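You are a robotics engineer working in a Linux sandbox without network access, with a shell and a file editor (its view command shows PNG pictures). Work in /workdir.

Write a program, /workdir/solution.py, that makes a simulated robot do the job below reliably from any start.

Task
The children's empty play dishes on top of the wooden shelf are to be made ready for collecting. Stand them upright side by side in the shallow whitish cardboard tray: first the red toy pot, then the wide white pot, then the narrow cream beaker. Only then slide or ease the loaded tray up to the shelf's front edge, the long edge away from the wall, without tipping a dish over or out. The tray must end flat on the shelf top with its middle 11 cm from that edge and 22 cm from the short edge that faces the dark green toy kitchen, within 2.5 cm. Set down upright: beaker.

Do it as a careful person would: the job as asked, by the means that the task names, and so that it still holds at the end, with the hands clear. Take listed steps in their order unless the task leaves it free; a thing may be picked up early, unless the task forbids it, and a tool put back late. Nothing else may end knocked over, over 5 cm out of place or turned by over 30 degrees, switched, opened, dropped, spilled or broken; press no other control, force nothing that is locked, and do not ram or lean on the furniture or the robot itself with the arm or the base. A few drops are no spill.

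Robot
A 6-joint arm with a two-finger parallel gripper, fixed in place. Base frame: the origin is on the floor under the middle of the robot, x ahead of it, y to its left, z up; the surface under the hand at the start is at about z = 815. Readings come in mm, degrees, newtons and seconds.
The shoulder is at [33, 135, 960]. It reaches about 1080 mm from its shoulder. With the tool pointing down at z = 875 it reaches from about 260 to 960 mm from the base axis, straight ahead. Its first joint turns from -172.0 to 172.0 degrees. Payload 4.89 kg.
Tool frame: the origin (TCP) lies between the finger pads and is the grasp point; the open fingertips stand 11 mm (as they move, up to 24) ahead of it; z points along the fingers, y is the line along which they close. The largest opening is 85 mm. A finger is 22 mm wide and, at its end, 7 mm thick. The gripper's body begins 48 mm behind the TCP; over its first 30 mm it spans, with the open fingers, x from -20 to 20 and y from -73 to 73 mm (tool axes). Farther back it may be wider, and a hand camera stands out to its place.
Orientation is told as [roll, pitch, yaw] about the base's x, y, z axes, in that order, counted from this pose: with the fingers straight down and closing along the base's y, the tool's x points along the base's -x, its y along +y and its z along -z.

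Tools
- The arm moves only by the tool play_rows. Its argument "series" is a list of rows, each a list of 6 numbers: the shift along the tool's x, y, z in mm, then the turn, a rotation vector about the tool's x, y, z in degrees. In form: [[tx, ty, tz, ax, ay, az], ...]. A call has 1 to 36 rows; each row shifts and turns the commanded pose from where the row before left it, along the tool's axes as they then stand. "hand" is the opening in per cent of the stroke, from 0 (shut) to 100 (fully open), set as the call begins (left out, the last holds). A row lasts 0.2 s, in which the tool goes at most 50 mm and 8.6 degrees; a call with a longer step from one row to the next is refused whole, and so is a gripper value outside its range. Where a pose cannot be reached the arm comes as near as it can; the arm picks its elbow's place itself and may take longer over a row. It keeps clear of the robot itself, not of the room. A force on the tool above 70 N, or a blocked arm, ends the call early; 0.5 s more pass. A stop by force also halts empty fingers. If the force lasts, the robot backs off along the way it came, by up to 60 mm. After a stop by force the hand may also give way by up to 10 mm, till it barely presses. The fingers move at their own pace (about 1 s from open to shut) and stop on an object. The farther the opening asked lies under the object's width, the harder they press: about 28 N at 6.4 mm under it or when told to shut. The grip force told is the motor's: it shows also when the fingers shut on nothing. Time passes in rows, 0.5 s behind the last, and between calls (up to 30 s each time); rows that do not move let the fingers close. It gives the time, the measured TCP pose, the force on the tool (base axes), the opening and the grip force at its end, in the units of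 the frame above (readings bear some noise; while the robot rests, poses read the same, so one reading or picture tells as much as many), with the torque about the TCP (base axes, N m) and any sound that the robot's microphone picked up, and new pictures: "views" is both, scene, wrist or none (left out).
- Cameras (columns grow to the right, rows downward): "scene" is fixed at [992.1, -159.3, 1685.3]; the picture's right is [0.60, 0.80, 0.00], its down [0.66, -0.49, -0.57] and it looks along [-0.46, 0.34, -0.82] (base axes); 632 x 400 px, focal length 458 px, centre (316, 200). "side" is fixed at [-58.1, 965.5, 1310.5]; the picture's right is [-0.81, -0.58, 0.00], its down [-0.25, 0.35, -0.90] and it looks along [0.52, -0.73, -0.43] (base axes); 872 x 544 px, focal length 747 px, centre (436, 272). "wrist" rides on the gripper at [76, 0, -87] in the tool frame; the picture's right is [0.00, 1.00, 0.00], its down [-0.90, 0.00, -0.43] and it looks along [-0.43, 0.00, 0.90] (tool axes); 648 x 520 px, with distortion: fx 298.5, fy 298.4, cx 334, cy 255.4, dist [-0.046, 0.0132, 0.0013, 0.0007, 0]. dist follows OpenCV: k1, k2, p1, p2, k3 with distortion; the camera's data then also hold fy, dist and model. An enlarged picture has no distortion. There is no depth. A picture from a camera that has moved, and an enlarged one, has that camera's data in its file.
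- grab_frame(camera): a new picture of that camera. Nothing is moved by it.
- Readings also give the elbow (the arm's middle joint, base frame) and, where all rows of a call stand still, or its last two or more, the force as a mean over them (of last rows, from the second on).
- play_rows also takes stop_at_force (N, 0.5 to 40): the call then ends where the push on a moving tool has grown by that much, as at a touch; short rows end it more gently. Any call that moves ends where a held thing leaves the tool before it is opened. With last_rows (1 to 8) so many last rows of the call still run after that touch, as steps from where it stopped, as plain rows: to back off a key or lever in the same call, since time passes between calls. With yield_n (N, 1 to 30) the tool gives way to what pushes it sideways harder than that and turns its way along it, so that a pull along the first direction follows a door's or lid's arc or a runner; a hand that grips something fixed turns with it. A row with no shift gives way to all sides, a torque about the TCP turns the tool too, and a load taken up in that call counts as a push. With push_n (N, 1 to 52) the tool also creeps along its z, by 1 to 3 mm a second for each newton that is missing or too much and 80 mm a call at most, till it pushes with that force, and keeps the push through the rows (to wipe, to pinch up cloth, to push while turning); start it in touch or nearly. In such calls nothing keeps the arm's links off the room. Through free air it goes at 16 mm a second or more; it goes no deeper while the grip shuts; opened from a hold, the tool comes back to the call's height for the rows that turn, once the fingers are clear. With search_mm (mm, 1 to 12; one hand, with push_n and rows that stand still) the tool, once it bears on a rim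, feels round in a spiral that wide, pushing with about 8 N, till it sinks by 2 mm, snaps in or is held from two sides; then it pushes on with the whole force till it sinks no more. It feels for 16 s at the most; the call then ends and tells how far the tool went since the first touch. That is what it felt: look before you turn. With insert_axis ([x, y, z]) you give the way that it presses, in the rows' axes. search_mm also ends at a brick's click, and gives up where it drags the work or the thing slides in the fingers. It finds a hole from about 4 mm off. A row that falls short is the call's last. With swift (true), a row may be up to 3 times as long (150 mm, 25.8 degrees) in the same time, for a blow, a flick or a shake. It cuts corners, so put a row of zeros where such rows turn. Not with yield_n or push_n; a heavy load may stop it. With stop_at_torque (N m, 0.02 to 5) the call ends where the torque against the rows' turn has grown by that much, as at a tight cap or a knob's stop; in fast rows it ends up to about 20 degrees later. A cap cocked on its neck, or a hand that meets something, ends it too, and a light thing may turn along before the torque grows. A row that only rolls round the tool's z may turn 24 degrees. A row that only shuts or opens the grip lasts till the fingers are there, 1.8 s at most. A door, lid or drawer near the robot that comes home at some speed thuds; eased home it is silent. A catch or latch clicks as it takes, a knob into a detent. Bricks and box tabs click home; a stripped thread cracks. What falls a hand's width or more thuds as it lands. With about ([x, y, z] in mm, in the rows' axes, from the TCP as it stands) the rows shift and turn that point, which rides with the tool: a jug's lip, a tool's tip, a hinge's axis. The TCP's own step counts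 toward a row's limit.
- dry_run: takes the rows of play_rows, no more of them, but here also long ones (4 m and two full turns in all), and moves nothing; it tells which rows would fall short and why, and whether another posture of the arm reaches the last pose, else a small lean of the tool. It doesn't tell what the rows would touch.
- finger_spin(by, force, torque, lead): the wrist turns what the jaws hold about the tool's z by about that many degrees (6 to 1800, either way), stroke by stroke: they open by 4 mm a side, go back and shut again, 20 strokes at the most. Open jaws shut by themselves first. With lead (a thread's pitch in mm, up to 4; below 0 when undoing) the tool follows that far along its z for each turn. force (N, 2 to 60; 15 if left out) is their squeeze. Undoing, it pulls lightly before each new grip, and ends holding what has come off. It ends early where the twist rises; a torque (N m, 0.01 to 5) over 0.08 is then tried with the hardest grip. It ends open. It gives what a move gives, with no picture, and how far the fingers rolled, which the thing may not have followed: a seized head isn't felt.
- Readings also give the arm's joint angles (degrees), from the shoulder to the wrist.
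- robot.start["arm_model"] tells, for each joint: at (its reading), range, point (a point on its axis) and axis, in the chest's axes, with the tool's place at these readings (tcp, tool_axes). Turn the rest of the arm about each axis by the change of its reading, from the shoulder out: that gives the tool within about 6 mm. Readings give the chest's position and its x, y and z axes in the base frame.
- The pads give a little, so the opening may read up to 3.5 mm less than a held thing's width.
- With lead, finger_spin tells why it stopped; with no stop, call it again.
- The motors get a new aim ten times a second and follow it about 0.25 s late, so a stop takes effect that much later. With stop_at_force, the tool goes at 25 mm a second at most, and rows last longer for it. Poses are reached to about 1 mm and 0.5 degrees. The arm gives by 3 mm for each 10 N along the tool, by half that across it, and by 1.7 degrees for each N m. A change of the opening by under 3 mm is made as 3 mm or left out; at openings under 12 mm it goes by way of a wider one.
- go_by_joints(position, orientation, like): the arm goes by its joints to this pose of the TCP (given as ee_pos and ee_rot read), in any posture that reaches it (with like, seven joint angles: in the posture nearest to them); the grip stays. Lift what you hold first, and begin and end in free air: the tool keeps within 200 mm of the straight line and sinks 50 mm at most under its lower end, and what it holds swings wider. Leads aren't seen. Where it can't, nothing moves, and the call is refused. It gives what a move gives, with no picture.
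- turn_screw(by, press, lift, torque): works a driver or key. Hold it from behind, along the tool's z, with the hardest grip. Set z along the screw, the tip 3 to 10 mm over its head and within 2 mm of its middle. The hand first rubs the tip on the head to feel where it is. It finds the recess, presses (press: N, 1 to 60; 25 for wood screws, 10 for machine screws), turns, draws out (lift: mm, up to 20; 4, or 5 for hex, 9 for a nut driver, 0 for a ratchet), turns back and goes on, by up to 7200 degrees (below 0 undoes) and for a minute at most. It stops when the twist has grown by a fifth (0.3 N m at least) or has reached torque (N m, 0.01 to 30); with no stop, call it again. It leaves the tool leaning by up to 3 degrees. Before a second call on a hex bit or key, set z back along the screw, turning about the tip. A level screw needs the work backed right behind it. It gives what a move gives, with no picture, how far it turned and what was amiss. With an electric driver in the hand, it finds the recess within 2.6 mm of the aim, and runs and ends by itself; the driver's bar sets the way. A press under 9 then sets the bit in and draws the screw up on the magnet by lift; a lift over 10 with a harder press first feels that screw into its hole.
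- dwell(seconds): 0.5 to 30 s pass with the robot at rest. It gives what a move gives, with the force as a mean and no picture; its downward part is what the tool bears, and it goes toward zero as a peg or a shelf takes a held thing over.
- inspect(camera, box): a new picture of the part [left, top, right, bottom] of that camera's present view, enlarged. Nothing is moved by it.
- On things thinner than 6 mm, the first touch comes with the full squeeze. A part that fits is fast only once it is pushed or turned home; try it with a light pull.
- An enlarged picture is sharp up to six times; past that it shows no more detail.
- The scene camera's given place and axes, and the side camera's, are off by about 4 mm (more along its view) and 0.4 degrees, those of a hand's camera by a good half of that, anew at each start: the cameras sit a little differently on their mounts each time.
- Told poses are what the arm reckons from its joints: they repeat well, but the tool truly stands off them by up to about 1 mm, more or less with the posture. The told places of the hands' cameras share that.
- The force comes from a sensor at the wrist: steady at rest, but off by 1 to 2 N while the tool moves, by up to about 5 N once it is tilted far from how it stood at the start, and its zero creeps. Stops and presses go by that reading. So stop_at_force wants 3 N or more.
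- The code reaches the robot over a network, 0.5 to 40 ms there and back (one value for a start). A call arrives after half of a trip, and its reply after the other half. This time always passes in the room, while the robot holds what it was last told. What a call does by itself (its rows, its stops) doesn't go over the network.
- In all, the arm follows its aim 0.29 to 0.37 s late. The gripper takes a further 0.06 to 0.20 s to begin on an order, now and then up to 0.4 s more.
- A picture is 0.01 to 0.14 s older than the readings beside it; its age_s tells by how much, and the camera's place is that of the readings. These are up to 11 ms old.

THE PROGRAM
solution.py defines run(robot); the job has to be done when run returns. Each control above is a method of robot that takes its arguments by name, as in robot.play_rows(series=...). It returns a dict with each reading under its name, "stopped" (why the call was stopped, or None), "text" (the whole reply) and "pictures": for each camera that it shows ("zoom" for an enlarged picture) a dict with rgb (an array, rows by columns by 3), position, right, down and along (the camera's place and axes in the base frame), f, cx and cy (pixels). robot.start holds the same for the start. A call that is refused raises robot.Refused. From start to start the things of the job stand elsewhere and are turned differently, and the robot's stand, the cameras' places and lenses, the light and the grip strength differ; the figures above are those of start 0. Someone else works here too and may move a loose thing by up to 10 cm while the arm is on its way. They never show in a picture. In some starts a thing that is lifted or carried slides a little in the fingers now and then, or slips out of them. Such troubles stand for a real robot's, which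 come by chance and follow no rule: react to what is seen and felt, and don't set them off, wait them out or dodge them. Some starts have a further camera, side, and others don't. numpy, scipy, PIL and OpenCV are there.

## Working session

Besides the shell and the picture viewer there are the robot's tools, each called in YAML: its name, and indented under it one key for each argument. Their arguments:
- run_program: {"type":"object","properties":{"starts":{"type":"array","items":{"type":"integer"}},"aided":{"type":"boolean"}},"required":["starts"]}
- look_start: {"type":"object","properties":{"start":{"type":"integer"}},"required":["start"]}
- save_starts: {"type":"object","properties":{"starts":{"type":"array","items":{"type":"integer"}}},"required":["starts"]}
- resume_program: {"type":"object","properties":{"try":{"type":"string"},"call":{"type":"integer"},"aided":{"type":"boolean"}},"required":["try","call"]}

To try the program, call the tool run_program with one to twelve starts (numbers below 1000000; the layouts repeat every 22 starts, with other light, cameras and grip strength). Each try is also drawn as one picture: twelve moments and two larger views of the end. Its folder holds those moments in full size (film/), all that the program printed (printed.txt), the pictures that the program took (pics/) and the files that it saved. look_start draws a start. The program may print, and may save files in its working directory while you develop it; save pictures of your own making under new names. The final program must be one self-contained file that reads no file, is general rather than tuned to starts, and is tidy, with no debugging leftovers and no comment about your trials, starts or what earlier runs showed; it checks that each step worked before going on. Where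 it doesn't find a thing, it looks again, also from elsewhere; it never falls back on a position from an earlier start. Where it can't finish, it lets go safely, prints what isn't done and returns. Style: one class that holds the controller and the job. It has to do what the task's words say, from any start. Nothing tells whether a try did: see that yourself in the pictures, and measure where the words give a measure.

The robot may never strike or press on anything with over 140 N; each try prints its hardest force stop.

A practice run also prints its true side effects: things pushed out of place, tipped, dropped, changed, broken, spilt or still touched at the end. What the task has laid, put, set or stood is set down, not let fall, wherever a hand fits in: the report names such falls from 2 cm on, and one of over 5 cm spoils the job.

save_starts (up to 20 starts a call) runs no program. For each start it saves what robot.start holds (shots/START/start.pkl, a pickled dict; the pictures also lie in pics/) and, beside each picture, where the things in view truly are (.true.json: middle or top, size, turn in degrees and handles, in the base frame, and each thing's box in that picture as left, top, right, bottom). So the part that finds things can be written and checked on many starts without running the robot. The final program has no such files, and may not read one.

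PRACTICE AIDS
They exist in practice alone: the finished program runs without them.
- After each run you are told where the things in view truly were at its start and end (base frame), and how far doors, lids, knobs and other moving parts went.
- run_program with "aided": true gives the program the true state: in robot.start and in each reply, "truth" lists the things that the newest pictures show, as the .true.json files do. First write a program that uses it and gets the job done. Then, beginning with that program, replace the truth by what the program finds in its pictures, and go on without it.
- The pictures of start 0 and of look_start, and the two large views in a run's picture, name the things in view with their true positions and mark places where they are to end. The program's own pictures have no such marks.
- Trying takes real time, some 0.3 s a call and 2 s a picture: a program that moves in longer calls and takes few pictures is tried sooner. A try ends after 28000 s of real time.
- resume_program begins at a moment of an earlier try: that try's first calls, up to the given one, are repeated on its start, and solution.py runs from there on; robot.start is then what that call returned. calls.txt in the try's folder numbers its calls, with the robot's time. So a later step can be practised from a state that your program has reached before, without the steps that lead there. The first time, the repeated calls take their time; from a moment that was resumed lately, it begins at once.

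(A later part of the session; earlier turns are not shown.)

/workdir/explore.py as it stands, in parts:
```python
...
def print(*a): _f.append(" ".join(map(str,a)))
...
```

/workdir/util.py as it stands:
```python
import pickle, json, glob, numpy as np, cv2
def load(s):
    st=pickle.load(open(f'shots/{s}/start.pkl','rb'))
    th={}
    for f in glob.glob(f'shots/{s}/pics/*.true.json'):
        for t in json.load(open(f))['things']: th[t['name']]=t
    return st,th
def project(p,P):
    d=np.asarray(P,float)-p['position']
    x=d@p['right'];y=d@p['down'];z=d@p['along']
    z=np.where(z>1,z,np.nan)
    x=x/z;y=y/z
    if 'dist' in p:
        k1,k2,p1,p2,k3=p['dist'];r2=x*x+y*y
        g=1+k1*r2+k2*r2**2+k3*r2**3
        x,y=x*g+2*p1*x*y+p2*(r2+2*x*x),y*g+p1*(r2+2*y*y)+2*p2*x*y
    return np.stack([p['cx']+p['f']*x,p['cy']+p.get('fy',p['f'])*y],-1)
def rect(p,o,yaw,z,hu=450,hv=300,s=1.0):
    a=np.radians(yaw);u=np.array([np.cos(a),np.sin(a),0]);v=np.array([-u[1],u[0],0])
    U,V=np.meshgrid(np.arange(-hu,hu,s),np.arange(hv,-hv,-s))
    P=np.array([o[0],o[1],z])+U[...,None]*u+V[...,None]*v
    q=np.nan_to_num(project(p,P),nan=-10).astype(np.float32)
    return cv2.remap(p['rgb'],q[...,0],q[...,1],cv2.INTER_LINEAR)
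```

run_program:
  starts: [9,10,11,12,13,14,15,16,17,18,19,20]
  aided: true

```text
start 9: the program ran to its end; ended at 102 s after 51 calls; force stops 0; side effects: none; picture: runs/005_start9/film.png
truly, at the start (base frame, mm): toy pot middle [723.0, 80.0, 840.0], turned 168.0 degrees; white pairs tray middle [841.0, 261.0, 831.0], turned -45.0 degrees; white oil pot middle [590.0, 266.0, 850.0], turned 132.0 degrees; white beaker middle [524.0, 360.0, 858.0], turned -89.0 degrees; pine shelf top top [613.0, 377.0, 815.0], turned -45.0 degrees
truly, at the end (base frame, mm): toy pot middle [442.0, 337.0, 844.0], turned -117.0 degrees; white pairs tray middle [407.0, 412.0, 831.0], turned -45.0 degrees; white oil pot middle [411.0, 436.0, 854.0], turned 125.0 degrees; white beaker middle [303.0, 454.0, 862.0], turned -91.0 degrees; pine shelf top top [613.0, 377.0, 815.0], turned -45.0 degrees

start 10: the program ran to its end; ended at 103 s after 51 calls; force stops 0; side effects: none; picture: runs/005_start10/film.png
truly, at the start (base frame, mm): toy pot middle [652.0, 165.0, 840.0], turned 134.0 degrees; white pairs tray middle [752.0, 380.0, 831.0], turned -45.0 degrees; white oil pot middle [543.0, 276.0, 850.0], turned 95.0 degrees; white beaker middle [437.0, 414.0, 858.0], turned 81.0 degrees; pine shelf top top [648.0, 412.0, 815.0], turned -45.0 degrees
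truly, at the end (base frame, mm): toy pot middle [479.0, 369.0, 844.0], turned -115.0 degrees; white pairs tray middle [442.0, 447.0, 831.0], turned -45.0 degrees; white oil pot middle [446.0, 474.0, 854.0], turned 93.0 degrees; white beaker middle [337.0, 490.0, 862.0], turned 80.0 degrees; pine shelf top top [648.0, 412.0, 815.0], turned -45.0 degrees

start 11: the program ran to its end; ended at 98 s after 51 calls; force stops 0; side effects: none; picture: runs/005_start11/film.png
truly, at the start (base frame, mm): toy pot middle [694.0, 166.0, 840.0], turned 120.0 degrees; white pairs tray middle [840.0, 356.0, 831.0], turned -45.0 degrees; white oil pot middle [569.0, 267.0, 850.0], turned -114.0 degrees; white beaker middle [609.0, 416.0, 858.0], turned -171.0 degrees; pine shelf top top [648.0, 412.0, 815.0], turned -45.0 degrees
truly, at the end (base frame, mm): toy pot middle [501.0, 388.0, 844.0], turned 64.0 degrees; white pairs tray middle [443.0, 447.0, 831.0], turned -45.0 degrees; white oil pot middle [444.0, 475.0, 854.0], turned -114.0 degrees; white beaker middle [339.0, 488.0, 862.0], turned -172.0 degrees; pine shelf top top [648.0, 412.0, 815.0], turned -45.0 degrees

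start 12: the program ran to its end; ended at 97 s after 51 calls; force stops 0; side effects: none; picture: runs/005_start12/film.png
truly, at the start (base frame, mm): toy pot middle [622.0, 193.0, 840.0], turned -177.0 degrees; white pairs tray middle [763.0, 370.0, 831.0], turned -45.0 degrees; white oil pot middle [448.0, 374.0, 850.0], turned 0.0 degrees; white beaker middle [547.0, 534.0, 858.0], turned 18.0 degrees; pine shelf top top [648.0, 342.0, 815.0], turned -45.0 degrees
truly, at the end (base frame, mm): toy pot middle [478.0, 301.0, 844.0], turned -114.0 degrees; white pairs tray middle [442.0, 378.0, 831.0], turned -45.0 degrees; white oil pot middle [443.0, 409.0, 854.0], turned 1.0 degrees; white beaker middle [338.0, 419.0, 862.0], turned 18.0 degrees; pine shelf top top [648.0, 342.0, 815.0], turned -45.0 degrees

start 13: the program ran to its end; ended at 103 s after 51 calls; force stops 0; side effects: none; picture: runs/005_start13/film.png
truly, at the start (base frame, mm): toy pot middle [745.0, 80.0, 840.0], turned 32.0 degrees; white pairs tray middle [840.0, 296.0, 831.0], turned -45.0 degrees; white oil pot middle [560.0, 188.0, 850.0], turned -56.0 degrees; white beaker middle [570.0, 395.0, 858.0], turned 90.0 degrees; pine shelf top top [648.0, 342.0, 815.0], turned -45.0 degrees
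truly, at the end (base frame, mm): toy pot middle [479.0, 299.0, 844.0], turned 65.0 degrees; white pairs tray middle [443.0, 377.0, 831.0], turned -45.0 degrees; white oil pot middle [447.0, 404.0, 854.0], turned -62.0 degrees; white beaker middle [339.0, 418.0, 862.0], turned 89.0 degrees; pine shelf top top [648.0, 342.0, 815.0], turned -45.0 degrees

start 14: the program ran to its end; ended at 99 s after 51 calls; force stops 0; side effects: none; picture: runs/005_start14/film.png
truly, at the start (base frame, mm): toy pot middle [810.0, 103.0, 840.0], turned 50.0 degrees; white pairs tray middle [853.0, 344.0, 831.0], turned -45.0 degrees; white oil pot middle [639.0, 183.0, 850.0], turned 21.0 degrees; white beaker middle [561.0, 391.0, 858.0], turned 1.0 degrees; pine shelf top top [648.0, 412.0, 815.0], turned -45.0 degrees; orange block box lid middle [426.0, 409.0, 686.0], turned -45.0 degrees
truly, at the end (base frame, mm): toy pot middle [477.0, 368.0, 844.0], turned 65.0 degrees; white pairs tray middle [442.0, 447.0, 831.0], turned -45.0 degrees; white oil pot middle [444.0, 474.0, 854.0], turned 19.0 degrees; white beaker middle [337.0, 488.0, 862.0], turned 1.0 degrees; pine shelf top top [648.0, 412.0, 815.0], turned -45.0 degrees

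start 15: the program ran to its end; ended at 106 s after 51 calls; force stops 0; side effects: none; picture: runs/005_start15/film.png
truly, at the start (base frame, mm): toy pot middle [718.0, 74.0, 840.0], turned 161.0 degrees; white pairs tray middle [879.0, 273.0, 831.0], turned -45.0 degrees; white oil pot middle [516.0, 219.0, 850.0], turned -38.0 degrees; white beaker middle [632.0, 412.0, 858.0], turned -3.0 degrees; pine shelf top top [613.0, 377.0, 815.0], turned -45.0 degrees
truly, at the end (base frame, mm): toy pot middle [445.0, 335.0, 844.0], turned -115.0 degrees; white pairs tray middle [408.0, 414.0, 831.0], turned -45.0 degrees; white oil pot middle [409.0, 443.0, 854.0], turned -38.0 degrees; white beaker middle [303.0, 454.0, 862.0], turned -3.0 degrees; pine shelf top top [613.0, 377.0, 815.0], turned -45.0 degrees

start 16: the program ran to its end; ended at 104 s after 52 calls; force stops 0; side effects: none; picture: runs/005_start16/film.png
truly, at the start (base frame, mm): toy pot middle [755.0, 132.0, 840.0], turned -138.0 degrees; white pairs tray middle [839.0, 371.0, 831.0], turned -45.0 degrees; white oil pot middle [593.0, 289.0, 850.0], turned 79.0 degrees; white beaker middle [490.0, 431.0, 858.0], turned -110.0 degrees; pine shelf top top [684.0, 377.0, 815.0], turned -45.0 degrees
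truly, at the end (base frame, mm): toy pot middle [514.0, 333.0, 844.0], turned -125.0 degrees; white pairs tray middle [478.0, 412.0, 831.0], turned -45.0 degrees; white oil pot middle [479.0, 443.0, 854.0], turned 79.0 degrees; white beaker middle [373.0, 452.0, 862.0], turned -114.0 degrees; pine shelf top top [684.0, 377.0, 815.0], turned -45.0 degrees

start 17: the program ran to its end; ended at 101 s after 51 calls; force stops 0; side effects: none; picture: runs/005_start17/film.png
truly, at the start (base frame, mm): toy pot middle [805.0, 80.0, 840.0], turned 121.0 degrees; white pairs tray middle [815.0, 356.0, 831.0], turned -45.0 degrees; white oil pot middle [607.0, 291.0, 850.0], turned -49.0 degrees; white beaker middle [542.0, 404.0, 858.0], turned 30.0 degrees; pine shelf top top [684.0, 377.0, 815.0], turned -45.0 degrees; orange block box lid middle [461.0, 373.0, 686.0], turned -45.0 degrees
truly, at the end (base frame, mm): toy pot middle [514.0, 334.0, 844.0], turned -115.0 degrees; white pairs tray middle [478.0, 412.0, 831.0], turned -45.0 degrees; white oil pot middle [479.0, 442.0, 854.0], turned -50.0 degrees; white beaker middle [374.0, 453.0, 862.0], turned 30.0 degrees; pine shelf top top [684.0, 377.0, 815.0], turned -45.0 degrees

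start 18: the program ran to its end; ended at 100 s after 51 calls; force stops 0; side effects: none; picture: runs/005_start18/film.png
truly, at the start (base frame, mm): toy pot middle [717.0, -40.0, 840.0], turned 115.0 degrees; white pairs tray middle [858.0, 194.0, 831.0], turned -45.0 degrees; white oil pot middle [544.0, 132.0, 850.0], turned 96.0 degrees; white beaker middle [617.0, 330.0, 858.0], turned -90.0 degrees; pine shelf top top [613.0, 306.0, 815.0], turned -45.0 degrees
truly, at the end (base frame, mm): toy pot middle [444.0, 264.0, 844.0], turned 65.0 degrees; white pairs tray middle [409.0, 341.0, 831.0], turned -45.0 degrees; white oil pot middle [409.0, 370.0, 854.0], turned 95.0 degrees; white beaker middle [305.0, 383.0, 862.0], turned -91.0 degrees; pine shelf top top [613.0, 306.0, 815.0], turned -45.0 degrees

start 19: the program ran to its end; ended at 97 s after 51 calls; force stops 0; side effects: none; picture: runs/005_start19/film.png
truly, at the start (base frame, mm): toy pot middle [680.0, 194.0, 840.0], turned 35.0 degrees; white pairs tray middle [756.0, 401.0, 831.0], turned -45.0 degrees; white oil pot middle [590.0, 308.0, 850.0], turned 40.0 degrees; white beaker middle [511.0, 448.0, 858.0], turned -90.0 degrees; pine shelf top top [613.0, 377.0, 815.0], turned -45.0 degrees
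truly, at the end (base frame, mm): toy pot middle [444.0, 334.0, 844.0], turned 65.0 degrees; white pairs tray middle [408.0, 412.0, 831.0], turned -45.0 degrees; white oil pot middle [409.0, 443.0, 854.0], turned 40.0 degrees; white beaker middle [303.0, 453.0, 862.0], turned -91.0 degrees; pine shelf top top [613.0, 377.0, 815.0], turned -45.0 degrees

start 20: the program ran to its end; ended at 101 s after 51 calls; force stops 0; side effects: none; picture: runs/005_start20/film.png
truly, at the start (base frame, mm): toy pot middle [666.0, 51.0, 840.0], turned 10.0 degrees; white pairs tray middle [703.0, 328.0, 831.0], turned -45.0 degrees; white oil pot middle [446.0, 231.0, 850.0], turned 3.0 degrees; white beaker middle [392.0, 351.0, 858.0], turned 127.0 degrees; pine shelf top top [578.0, 342.0, 815.0], turned -45.0 degrees
truly, at the end (base frame, mm): toy pot middle [429.0, 323.0, 844.0], turned 63.0 degrees; white pairs tray middle [372.0, 378.0, 831.0], turned -45.0 degrees; white oil pot middle [373.0, 409.0, 854.0], turned 3.0 degrees; white beaker middle [269.0, 419.0, 862.0], turned 126.0 degrees; pine shelf top top [578.0, 342.0, 815.0], turned -45.0 degrees
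```

```bash
cd /workdir; python3 ana.py runs/005_start* | cut -c1-170; grep -h -i "sound\|thud" runs/005_start*/log.txt | cut -c1-300 | head
```

```text
runs/005_start10 52
      slide 9 carry toy pot [-0.5  0.5  5.8  0.  -0.8  0. ] None
   grip 20 white oil pot [  0.3 -43.9  35.4   0.   51.    3.1] 20.2
runs/005_start11 52
   MOVED 44 down tray toy pot [23. 20.  0.] 0.0 0
runs/005_start12 52
runs/005_start13 52
runs/005_start14 52
runs/005_start15 52
runs/005_start16 53
   MOVED 4 hover2 toy pot toy pot [-5. 56.  0.] 0.0 0
   MOVED 5 hover2 toy pot toy pot [-1. 10.  0.] 0.0 0
      slide 37 carry white beaker [-0.2  0.4 -1.8  0.  -3.7  0.5] None
runs/005_start17 52
runs/005_start18 52
runs/005_start19 52
runs/005_start20 52
   MOVED 44 down tray toy pot [19. 21.  0.] -1.0 0
runs/005_start9 52
```

```bash
cd /workdir; cat > col.py <<'E'
import pickle, glob, numpy as np, cv2
from util import *
np.set_printoptions(suppress=True,precision=2,linewidth=200)
def samp(p,P):
    q=project(p,P); ok=np.isfinite(q).all(-1)&(q[...,0]>0)&(q[...,0]<647)&(q[...,1]>0)&(q[...,1]<295)
    q=q[ok].astype(int); im=cv2.GaussianBlur(p['rgb'],(0,0),1).astype(float)+4
    c=im[q[:,1],q[:,0]]
    return np.c_[np.log(c[:,0]/c[:,1]),np.log(c[:,1]/c[:,2]),c.max(1)]
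g=np.random.default_rng(0)
tiles=[]
for d in sorted(glob.glob('runs/00[45]_start*')):
    L=pickle.load(open(d+'/log.pkl','rb')); x=L[2]; p=x['pictures']['wrist']; T=x['alltruth']
    out=[]
    u=np.array([.707,-.707,0]);v=np.array([.707,.707,0])
    P=np.array(T['pine shelf top']['top'])+g.uniform(-380,380,(3000,1))*u+g.uniform(-220,220,(3000,1))*v
    w=samp(p,P); out.append(np.median(w,0))
    for n,r in (('toy pot',42),('white oil pot',42),('white beaker',27),('white pairs tray',90)):
        c=np.array(T[n]['centre']); c[2]=T[n]['foot_top_z'][1]
        P=g.uniform(-r,r,(1000,3))*[1,1,0]; P=P[np.linalg.norm(P,axis=1)<r]+c
        s=samp(p,P); out.append(np.median(s,0) if len(s) else np.zeros(3))
    im=p['rgb'][470:510,300:370].reshape(-1,3).mean(0)+4
    print(d[9:].ljust(8),*out,np.log([im[0]/im[1],im[1]/im[2]]))
    tiles.append(p['rgb'][:340,:,::-1])
cv2.imwrite('/tmp/a.png',np.vstack([np.hstack(tiles[i:i+3]) for i in range(0,15,3)]))
E
python3 col.py
```

```text
start1   [ 0.28  0.48 80.  ] [ 0.78  0.24 55.  ] [ 0.01  0.13 57.  ] [ 0.14  0.37 50.  ] [  0.02   0.2  109.  ] [ 0.   -0.02]
start2   [ 0.28  0.45 81.  ] [ 0.69  0.2  54.  ] [ 0.02  0.15 54.  ] [ 0.15  0.39 53.  ] [  0.03   0.2  114.  ] [ 0.02 -0.02]
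start3   [  0.3    0.45 129.  ] [ 0.73  0.18 80.  ] [ 0.03  0.13 85.  ] [ 0.16  0.36 68.  ] [  0.04   0.15 174.  ] [0.01 0.02]
start4   [  0.32   0.47 119.  ] [ 0.7   0.22 74.  ] [ 0.06  0.15 84.  ] [ 0.18  0.37 91.  ] [  0.06   0.22 157.  ] [0.07 0.01]
start5   [ 0.29  0.47 86.  ] [ 0.72  0.2  57.  ] [ 0.02  0.11 61.  ] [ 0.16  0.35 51.  ] [  0.03   0.18 113.  ] [ 0.03 -0.02]
start6   [  0.41   0.52 120.  ] [ 0.86  0.25 84.  ] [ 0.13  0.16 81.  ] [ 0.27  0.44 54.  ] [  0.14   0.21 165.  ] [0.11 0.05]
start7   [  0.26   0.44 112.  ] [ 0.66  0.15 74.  ] [-0.02  0.09 78.  ] [ 0.1   0.34 74.  ] [  0.     0.13 158.  ] [-0.04 -0.01]
start8   [ 0.25  0.41 98.  ] [ 0.68  0.14 67.  ] [-0.03  0.08 70.  ] [ 0.11  0.31 46.  ] [ -0.01   0.15 139.  ] [-0.03 -0.07]
start10  [ 0.3   0.51 90.  ] [ 0.69  0.25 57.  ] [ 0.05  0.18 64.  ] [ 0.18  0.44 69.  ] [  0.05   0.24 120.  ] [0.06 0.05]
start11  [ 0.3   0.44 99.  ] [ 0.71  0.15 64.  ] [ 0.03  0.09 65.  ] [ 0.16  0.35 53.  ] [  0.04   0.14 144.  ] [ 0.   -0.03]
start12  [  0.33   0.45 124.  ] [ 0.73  0.17 82.  ] [ 0.05  0.12 80.  ] [ 0.18  0.36 68.  ] [  0.07   0.15 170.  ] [ 0.04 -0.01]
start13  [  0.26   0.43 107.  ] [ 0.62  0.15 72.  ] [-0.01  0.1  74.  ] [ 0.11  0.33 63.  ] [  0.     0.17 147.  ] [-0.02 -0.05]
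start14  [  0.34   0.46 107.  ] [ 0.78  0.17 66.  ] [ 0.06  0.1  66.  ] [ 0.19  0.36 54.  ] [  0.07   0.14 149.  ] [ 0.04 -0.01]
start15  [ 0.29  0.41 99.  ] [ 0.73  0.1  64.5 ] [ 0.    0.05 64.  ] [ 0.13  0.28 56.  ] [  0.02   0.1  135.5 ] [-0.02 -0.07]
start16  [  0.36   0.45 117.  ] [ 0.78  0.16 73.  ] [ 0.09  0.1  80.  ] [ 0.21  0.35 79.  ] [  0.1    0.15 167.  ] [ 0.08 -0.01]
start17  [  0.27   0.45 143.  ] [ 0.68  0.19 87.  ] [ 0.    0.12 94.  ] [ 0.12  0.37 83.  ] [  0.01   0.14 199.  ] [-0.02  0.01]
start18  [  0.32   0.42 103.  ] [ 0.8   0.13 67.  ] [ 0.04  0.07 67.  ] [ 0.17  0.32 58.  ] [  0.06   0.12 146.  ] [0.03 0.02]
start19  [  0.31   0.53 134.  ] [ 0.68  0.26 85.  ] [ 0.04  0.21 87.  ] [ 0.17  0.44 75.  ] [  0.04   0.25 177.  ] [0.06 0.06]
start20  [  0.34   0.43 124.5 ] [ 0.75  0.14 82.  ] [ 0.07  0.09 84.  ] [ 0.19  0.34 68.  ] [  0.08   0.12 182.  ] [ 0.05 -0.03]
start9   [  0.36   0.47 116.  ] [ 0.8  0.2 75. ] [ 0.09  0.12 79.  ] [ 0.22  0.38 62.  ] [  0.1    0.17 159.  ] [0.07 0.01]
```

View /tmp/a.png

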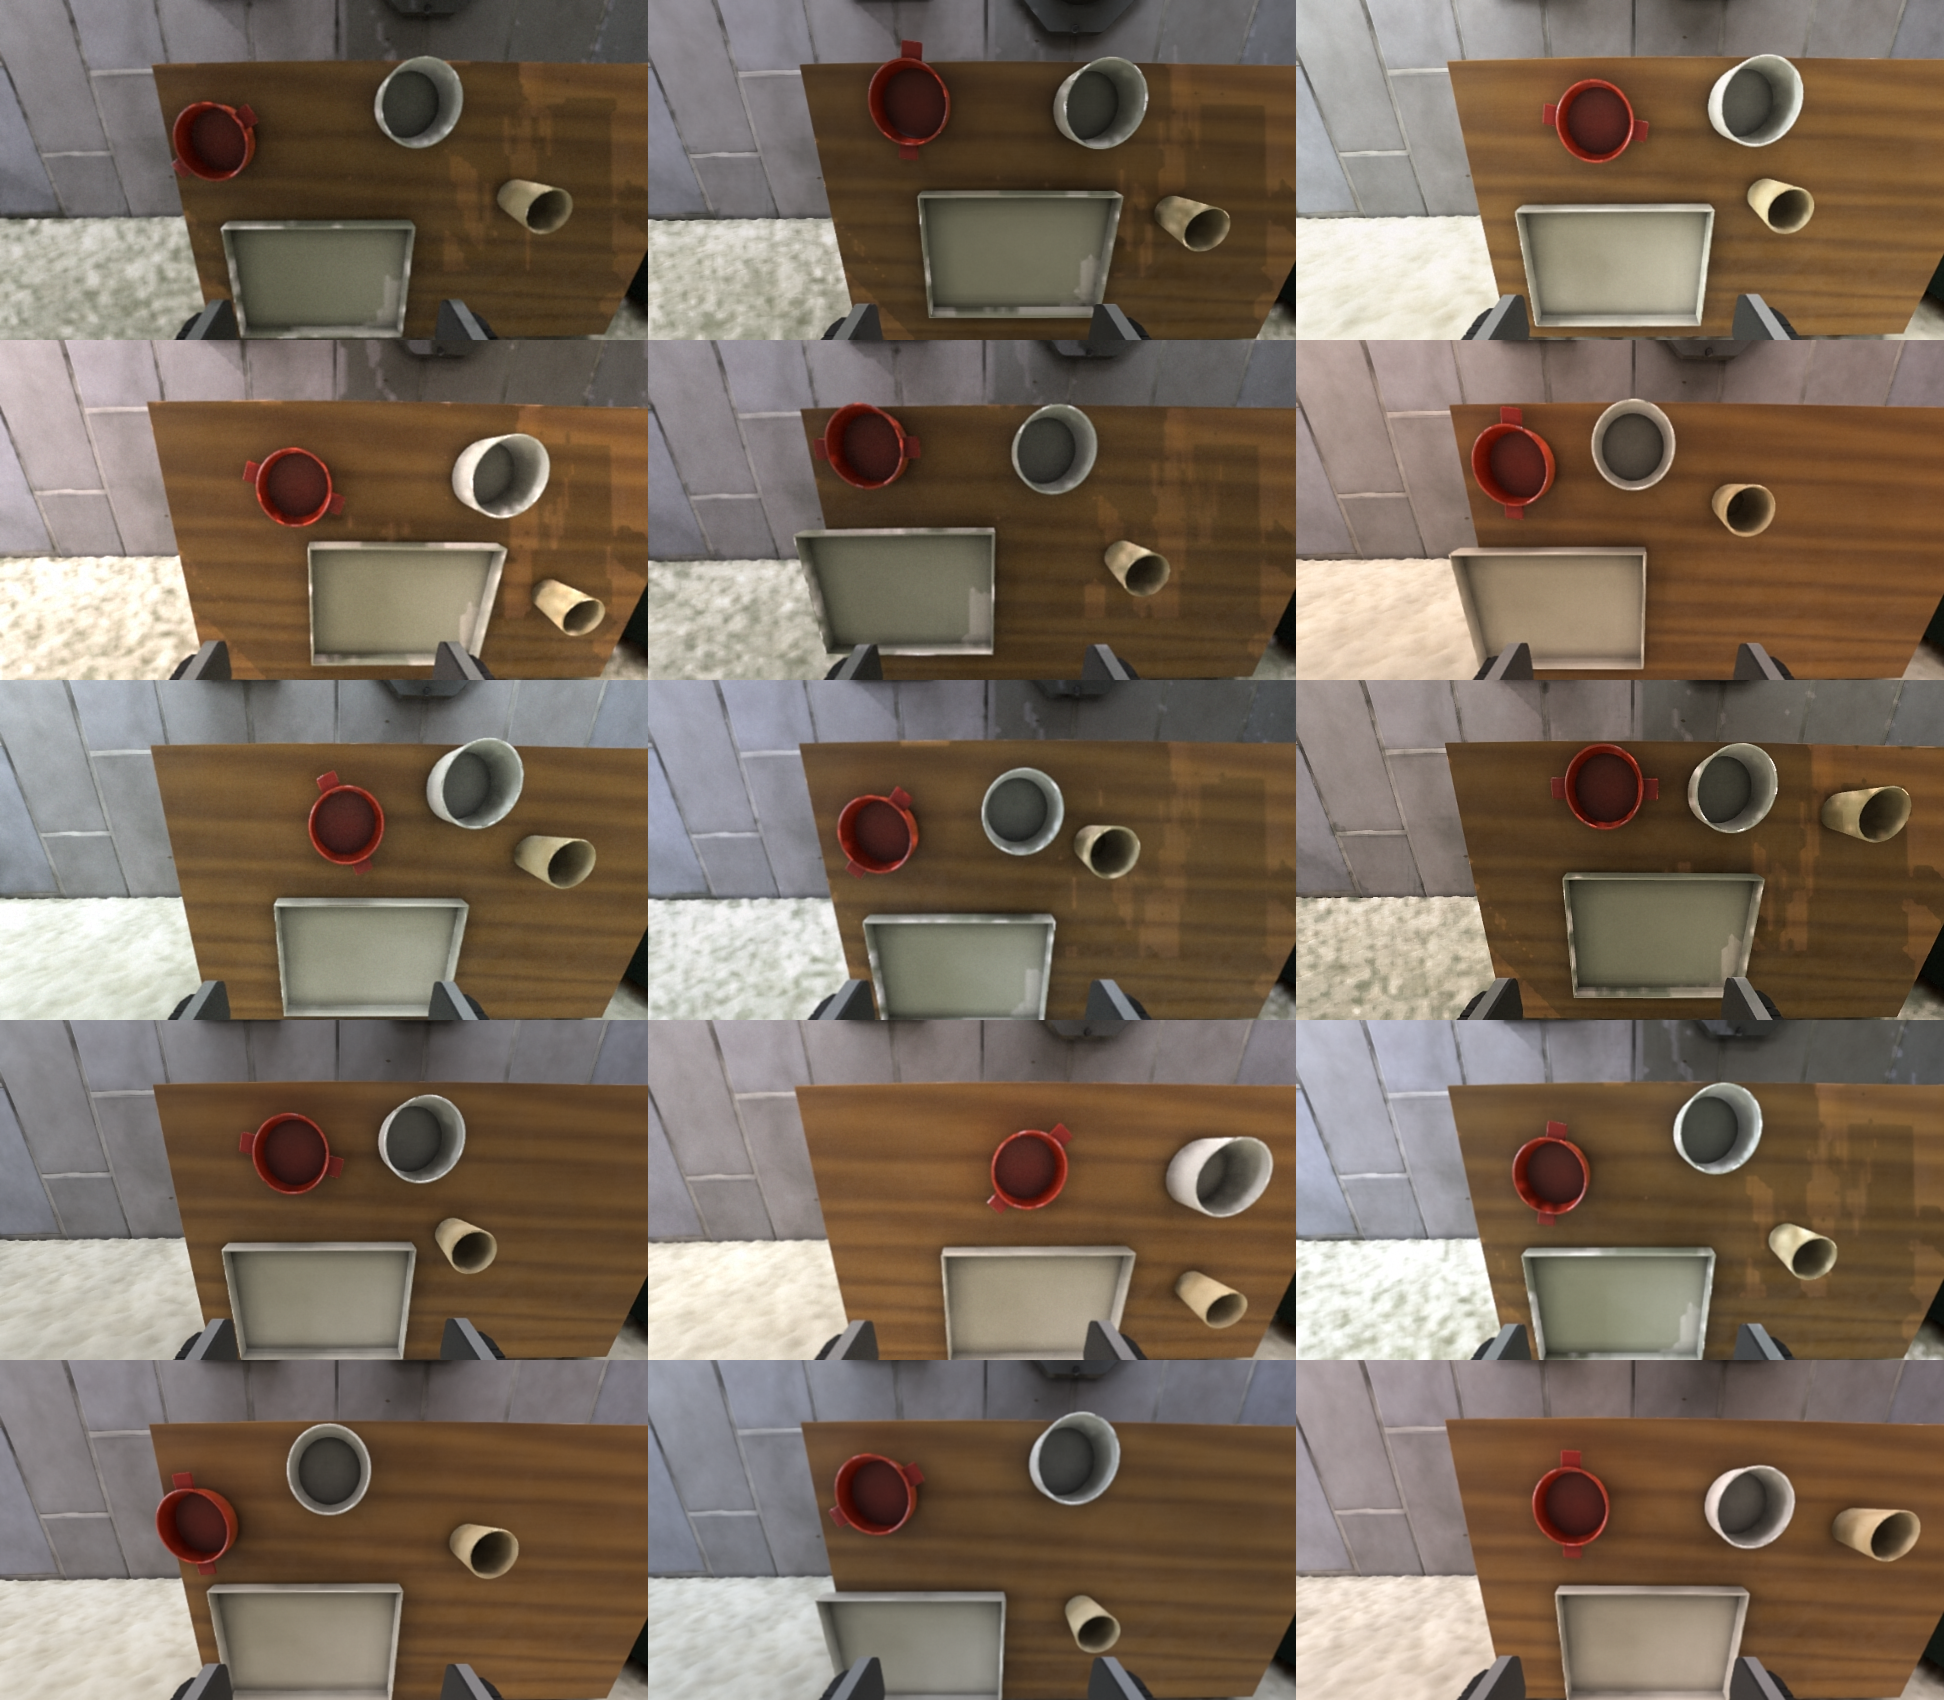

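```bash
cd /workdir; cat > pol.py <<'E'
import pickle, glob, numpy as np, cv2
from util import *
def smp(p,P):
    q=np.nan_to_num(project(p,P),nan=-10).astype(np.float32)
    return cv2.remap(p['rgb'],q[...,0],q[...,1],cv2.INTER_LINEAR)
rows=[]
for d in ['004_start1','004_start6','005_start17','005_start15']:
    L=pickle.load(open('runs/'+d+'/log.pkl','rb'))
    for which in ('survey','hover ','hover2 ','check'):
        r=[]
        for n,R in (('toy pot',47),('white oil pot',47),('white beaker',30)):
            x=[x for x in L if x['tag'] in (which,which+n)][-1]; p=x['pictures']['wrist']; t=x['alltruth'][n]
            a,rr=np.meshgrid(np.radians(np.arange(0,360,1)+t['yaw']-90),np.arange(22,-14,-.4)+R)
            P=np.stack([t['centre'][0]+rr*np.cos(a),t['centre'][1]+rr*np.sin(a),0*a+t['foot_top_z'][1]],-1)
            im=np.clip(smp(p,P)*1.4,0,255).astype(np.uint8); im[55,::10]=(0,255,0); im[-2:]=255; r.append(im)
        x=[x for x in L if x['tag'] in (which,which+'tray')][-1]; p=x['pictures']['wrist']; t=x['alltruth']['white pairs tray']
        for k in range(4):
            ang=np.radians(t['yaw']+90*k); n=np.array([np.cos(ang),np.sin(ang),0]); tt=np.array([-n[1],n[0],0]); h=(146,106)[k%2]; l=(106,146)[k%2]
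            s,o=np.meshgrid(np.linspace(-l-10,l+10,200),np.arange(22,-14,-.4)+h)
            P=np.array([*t['centre'][:2],847])+s[...,None]*tt+o[...,None]*n
            im=np.clip(smp(p,P)*1.4,0,255).astype(np.uint8); im[55,::10]=(0,255,0); im[-2:]=255; r.append(im)
        rows.append(np.hstack(r))
cv2.imwrite('/tmp/a.png',np.vstack(rows)[...,::-1])
E
python3 pol.py
```

```text
(no output)
```

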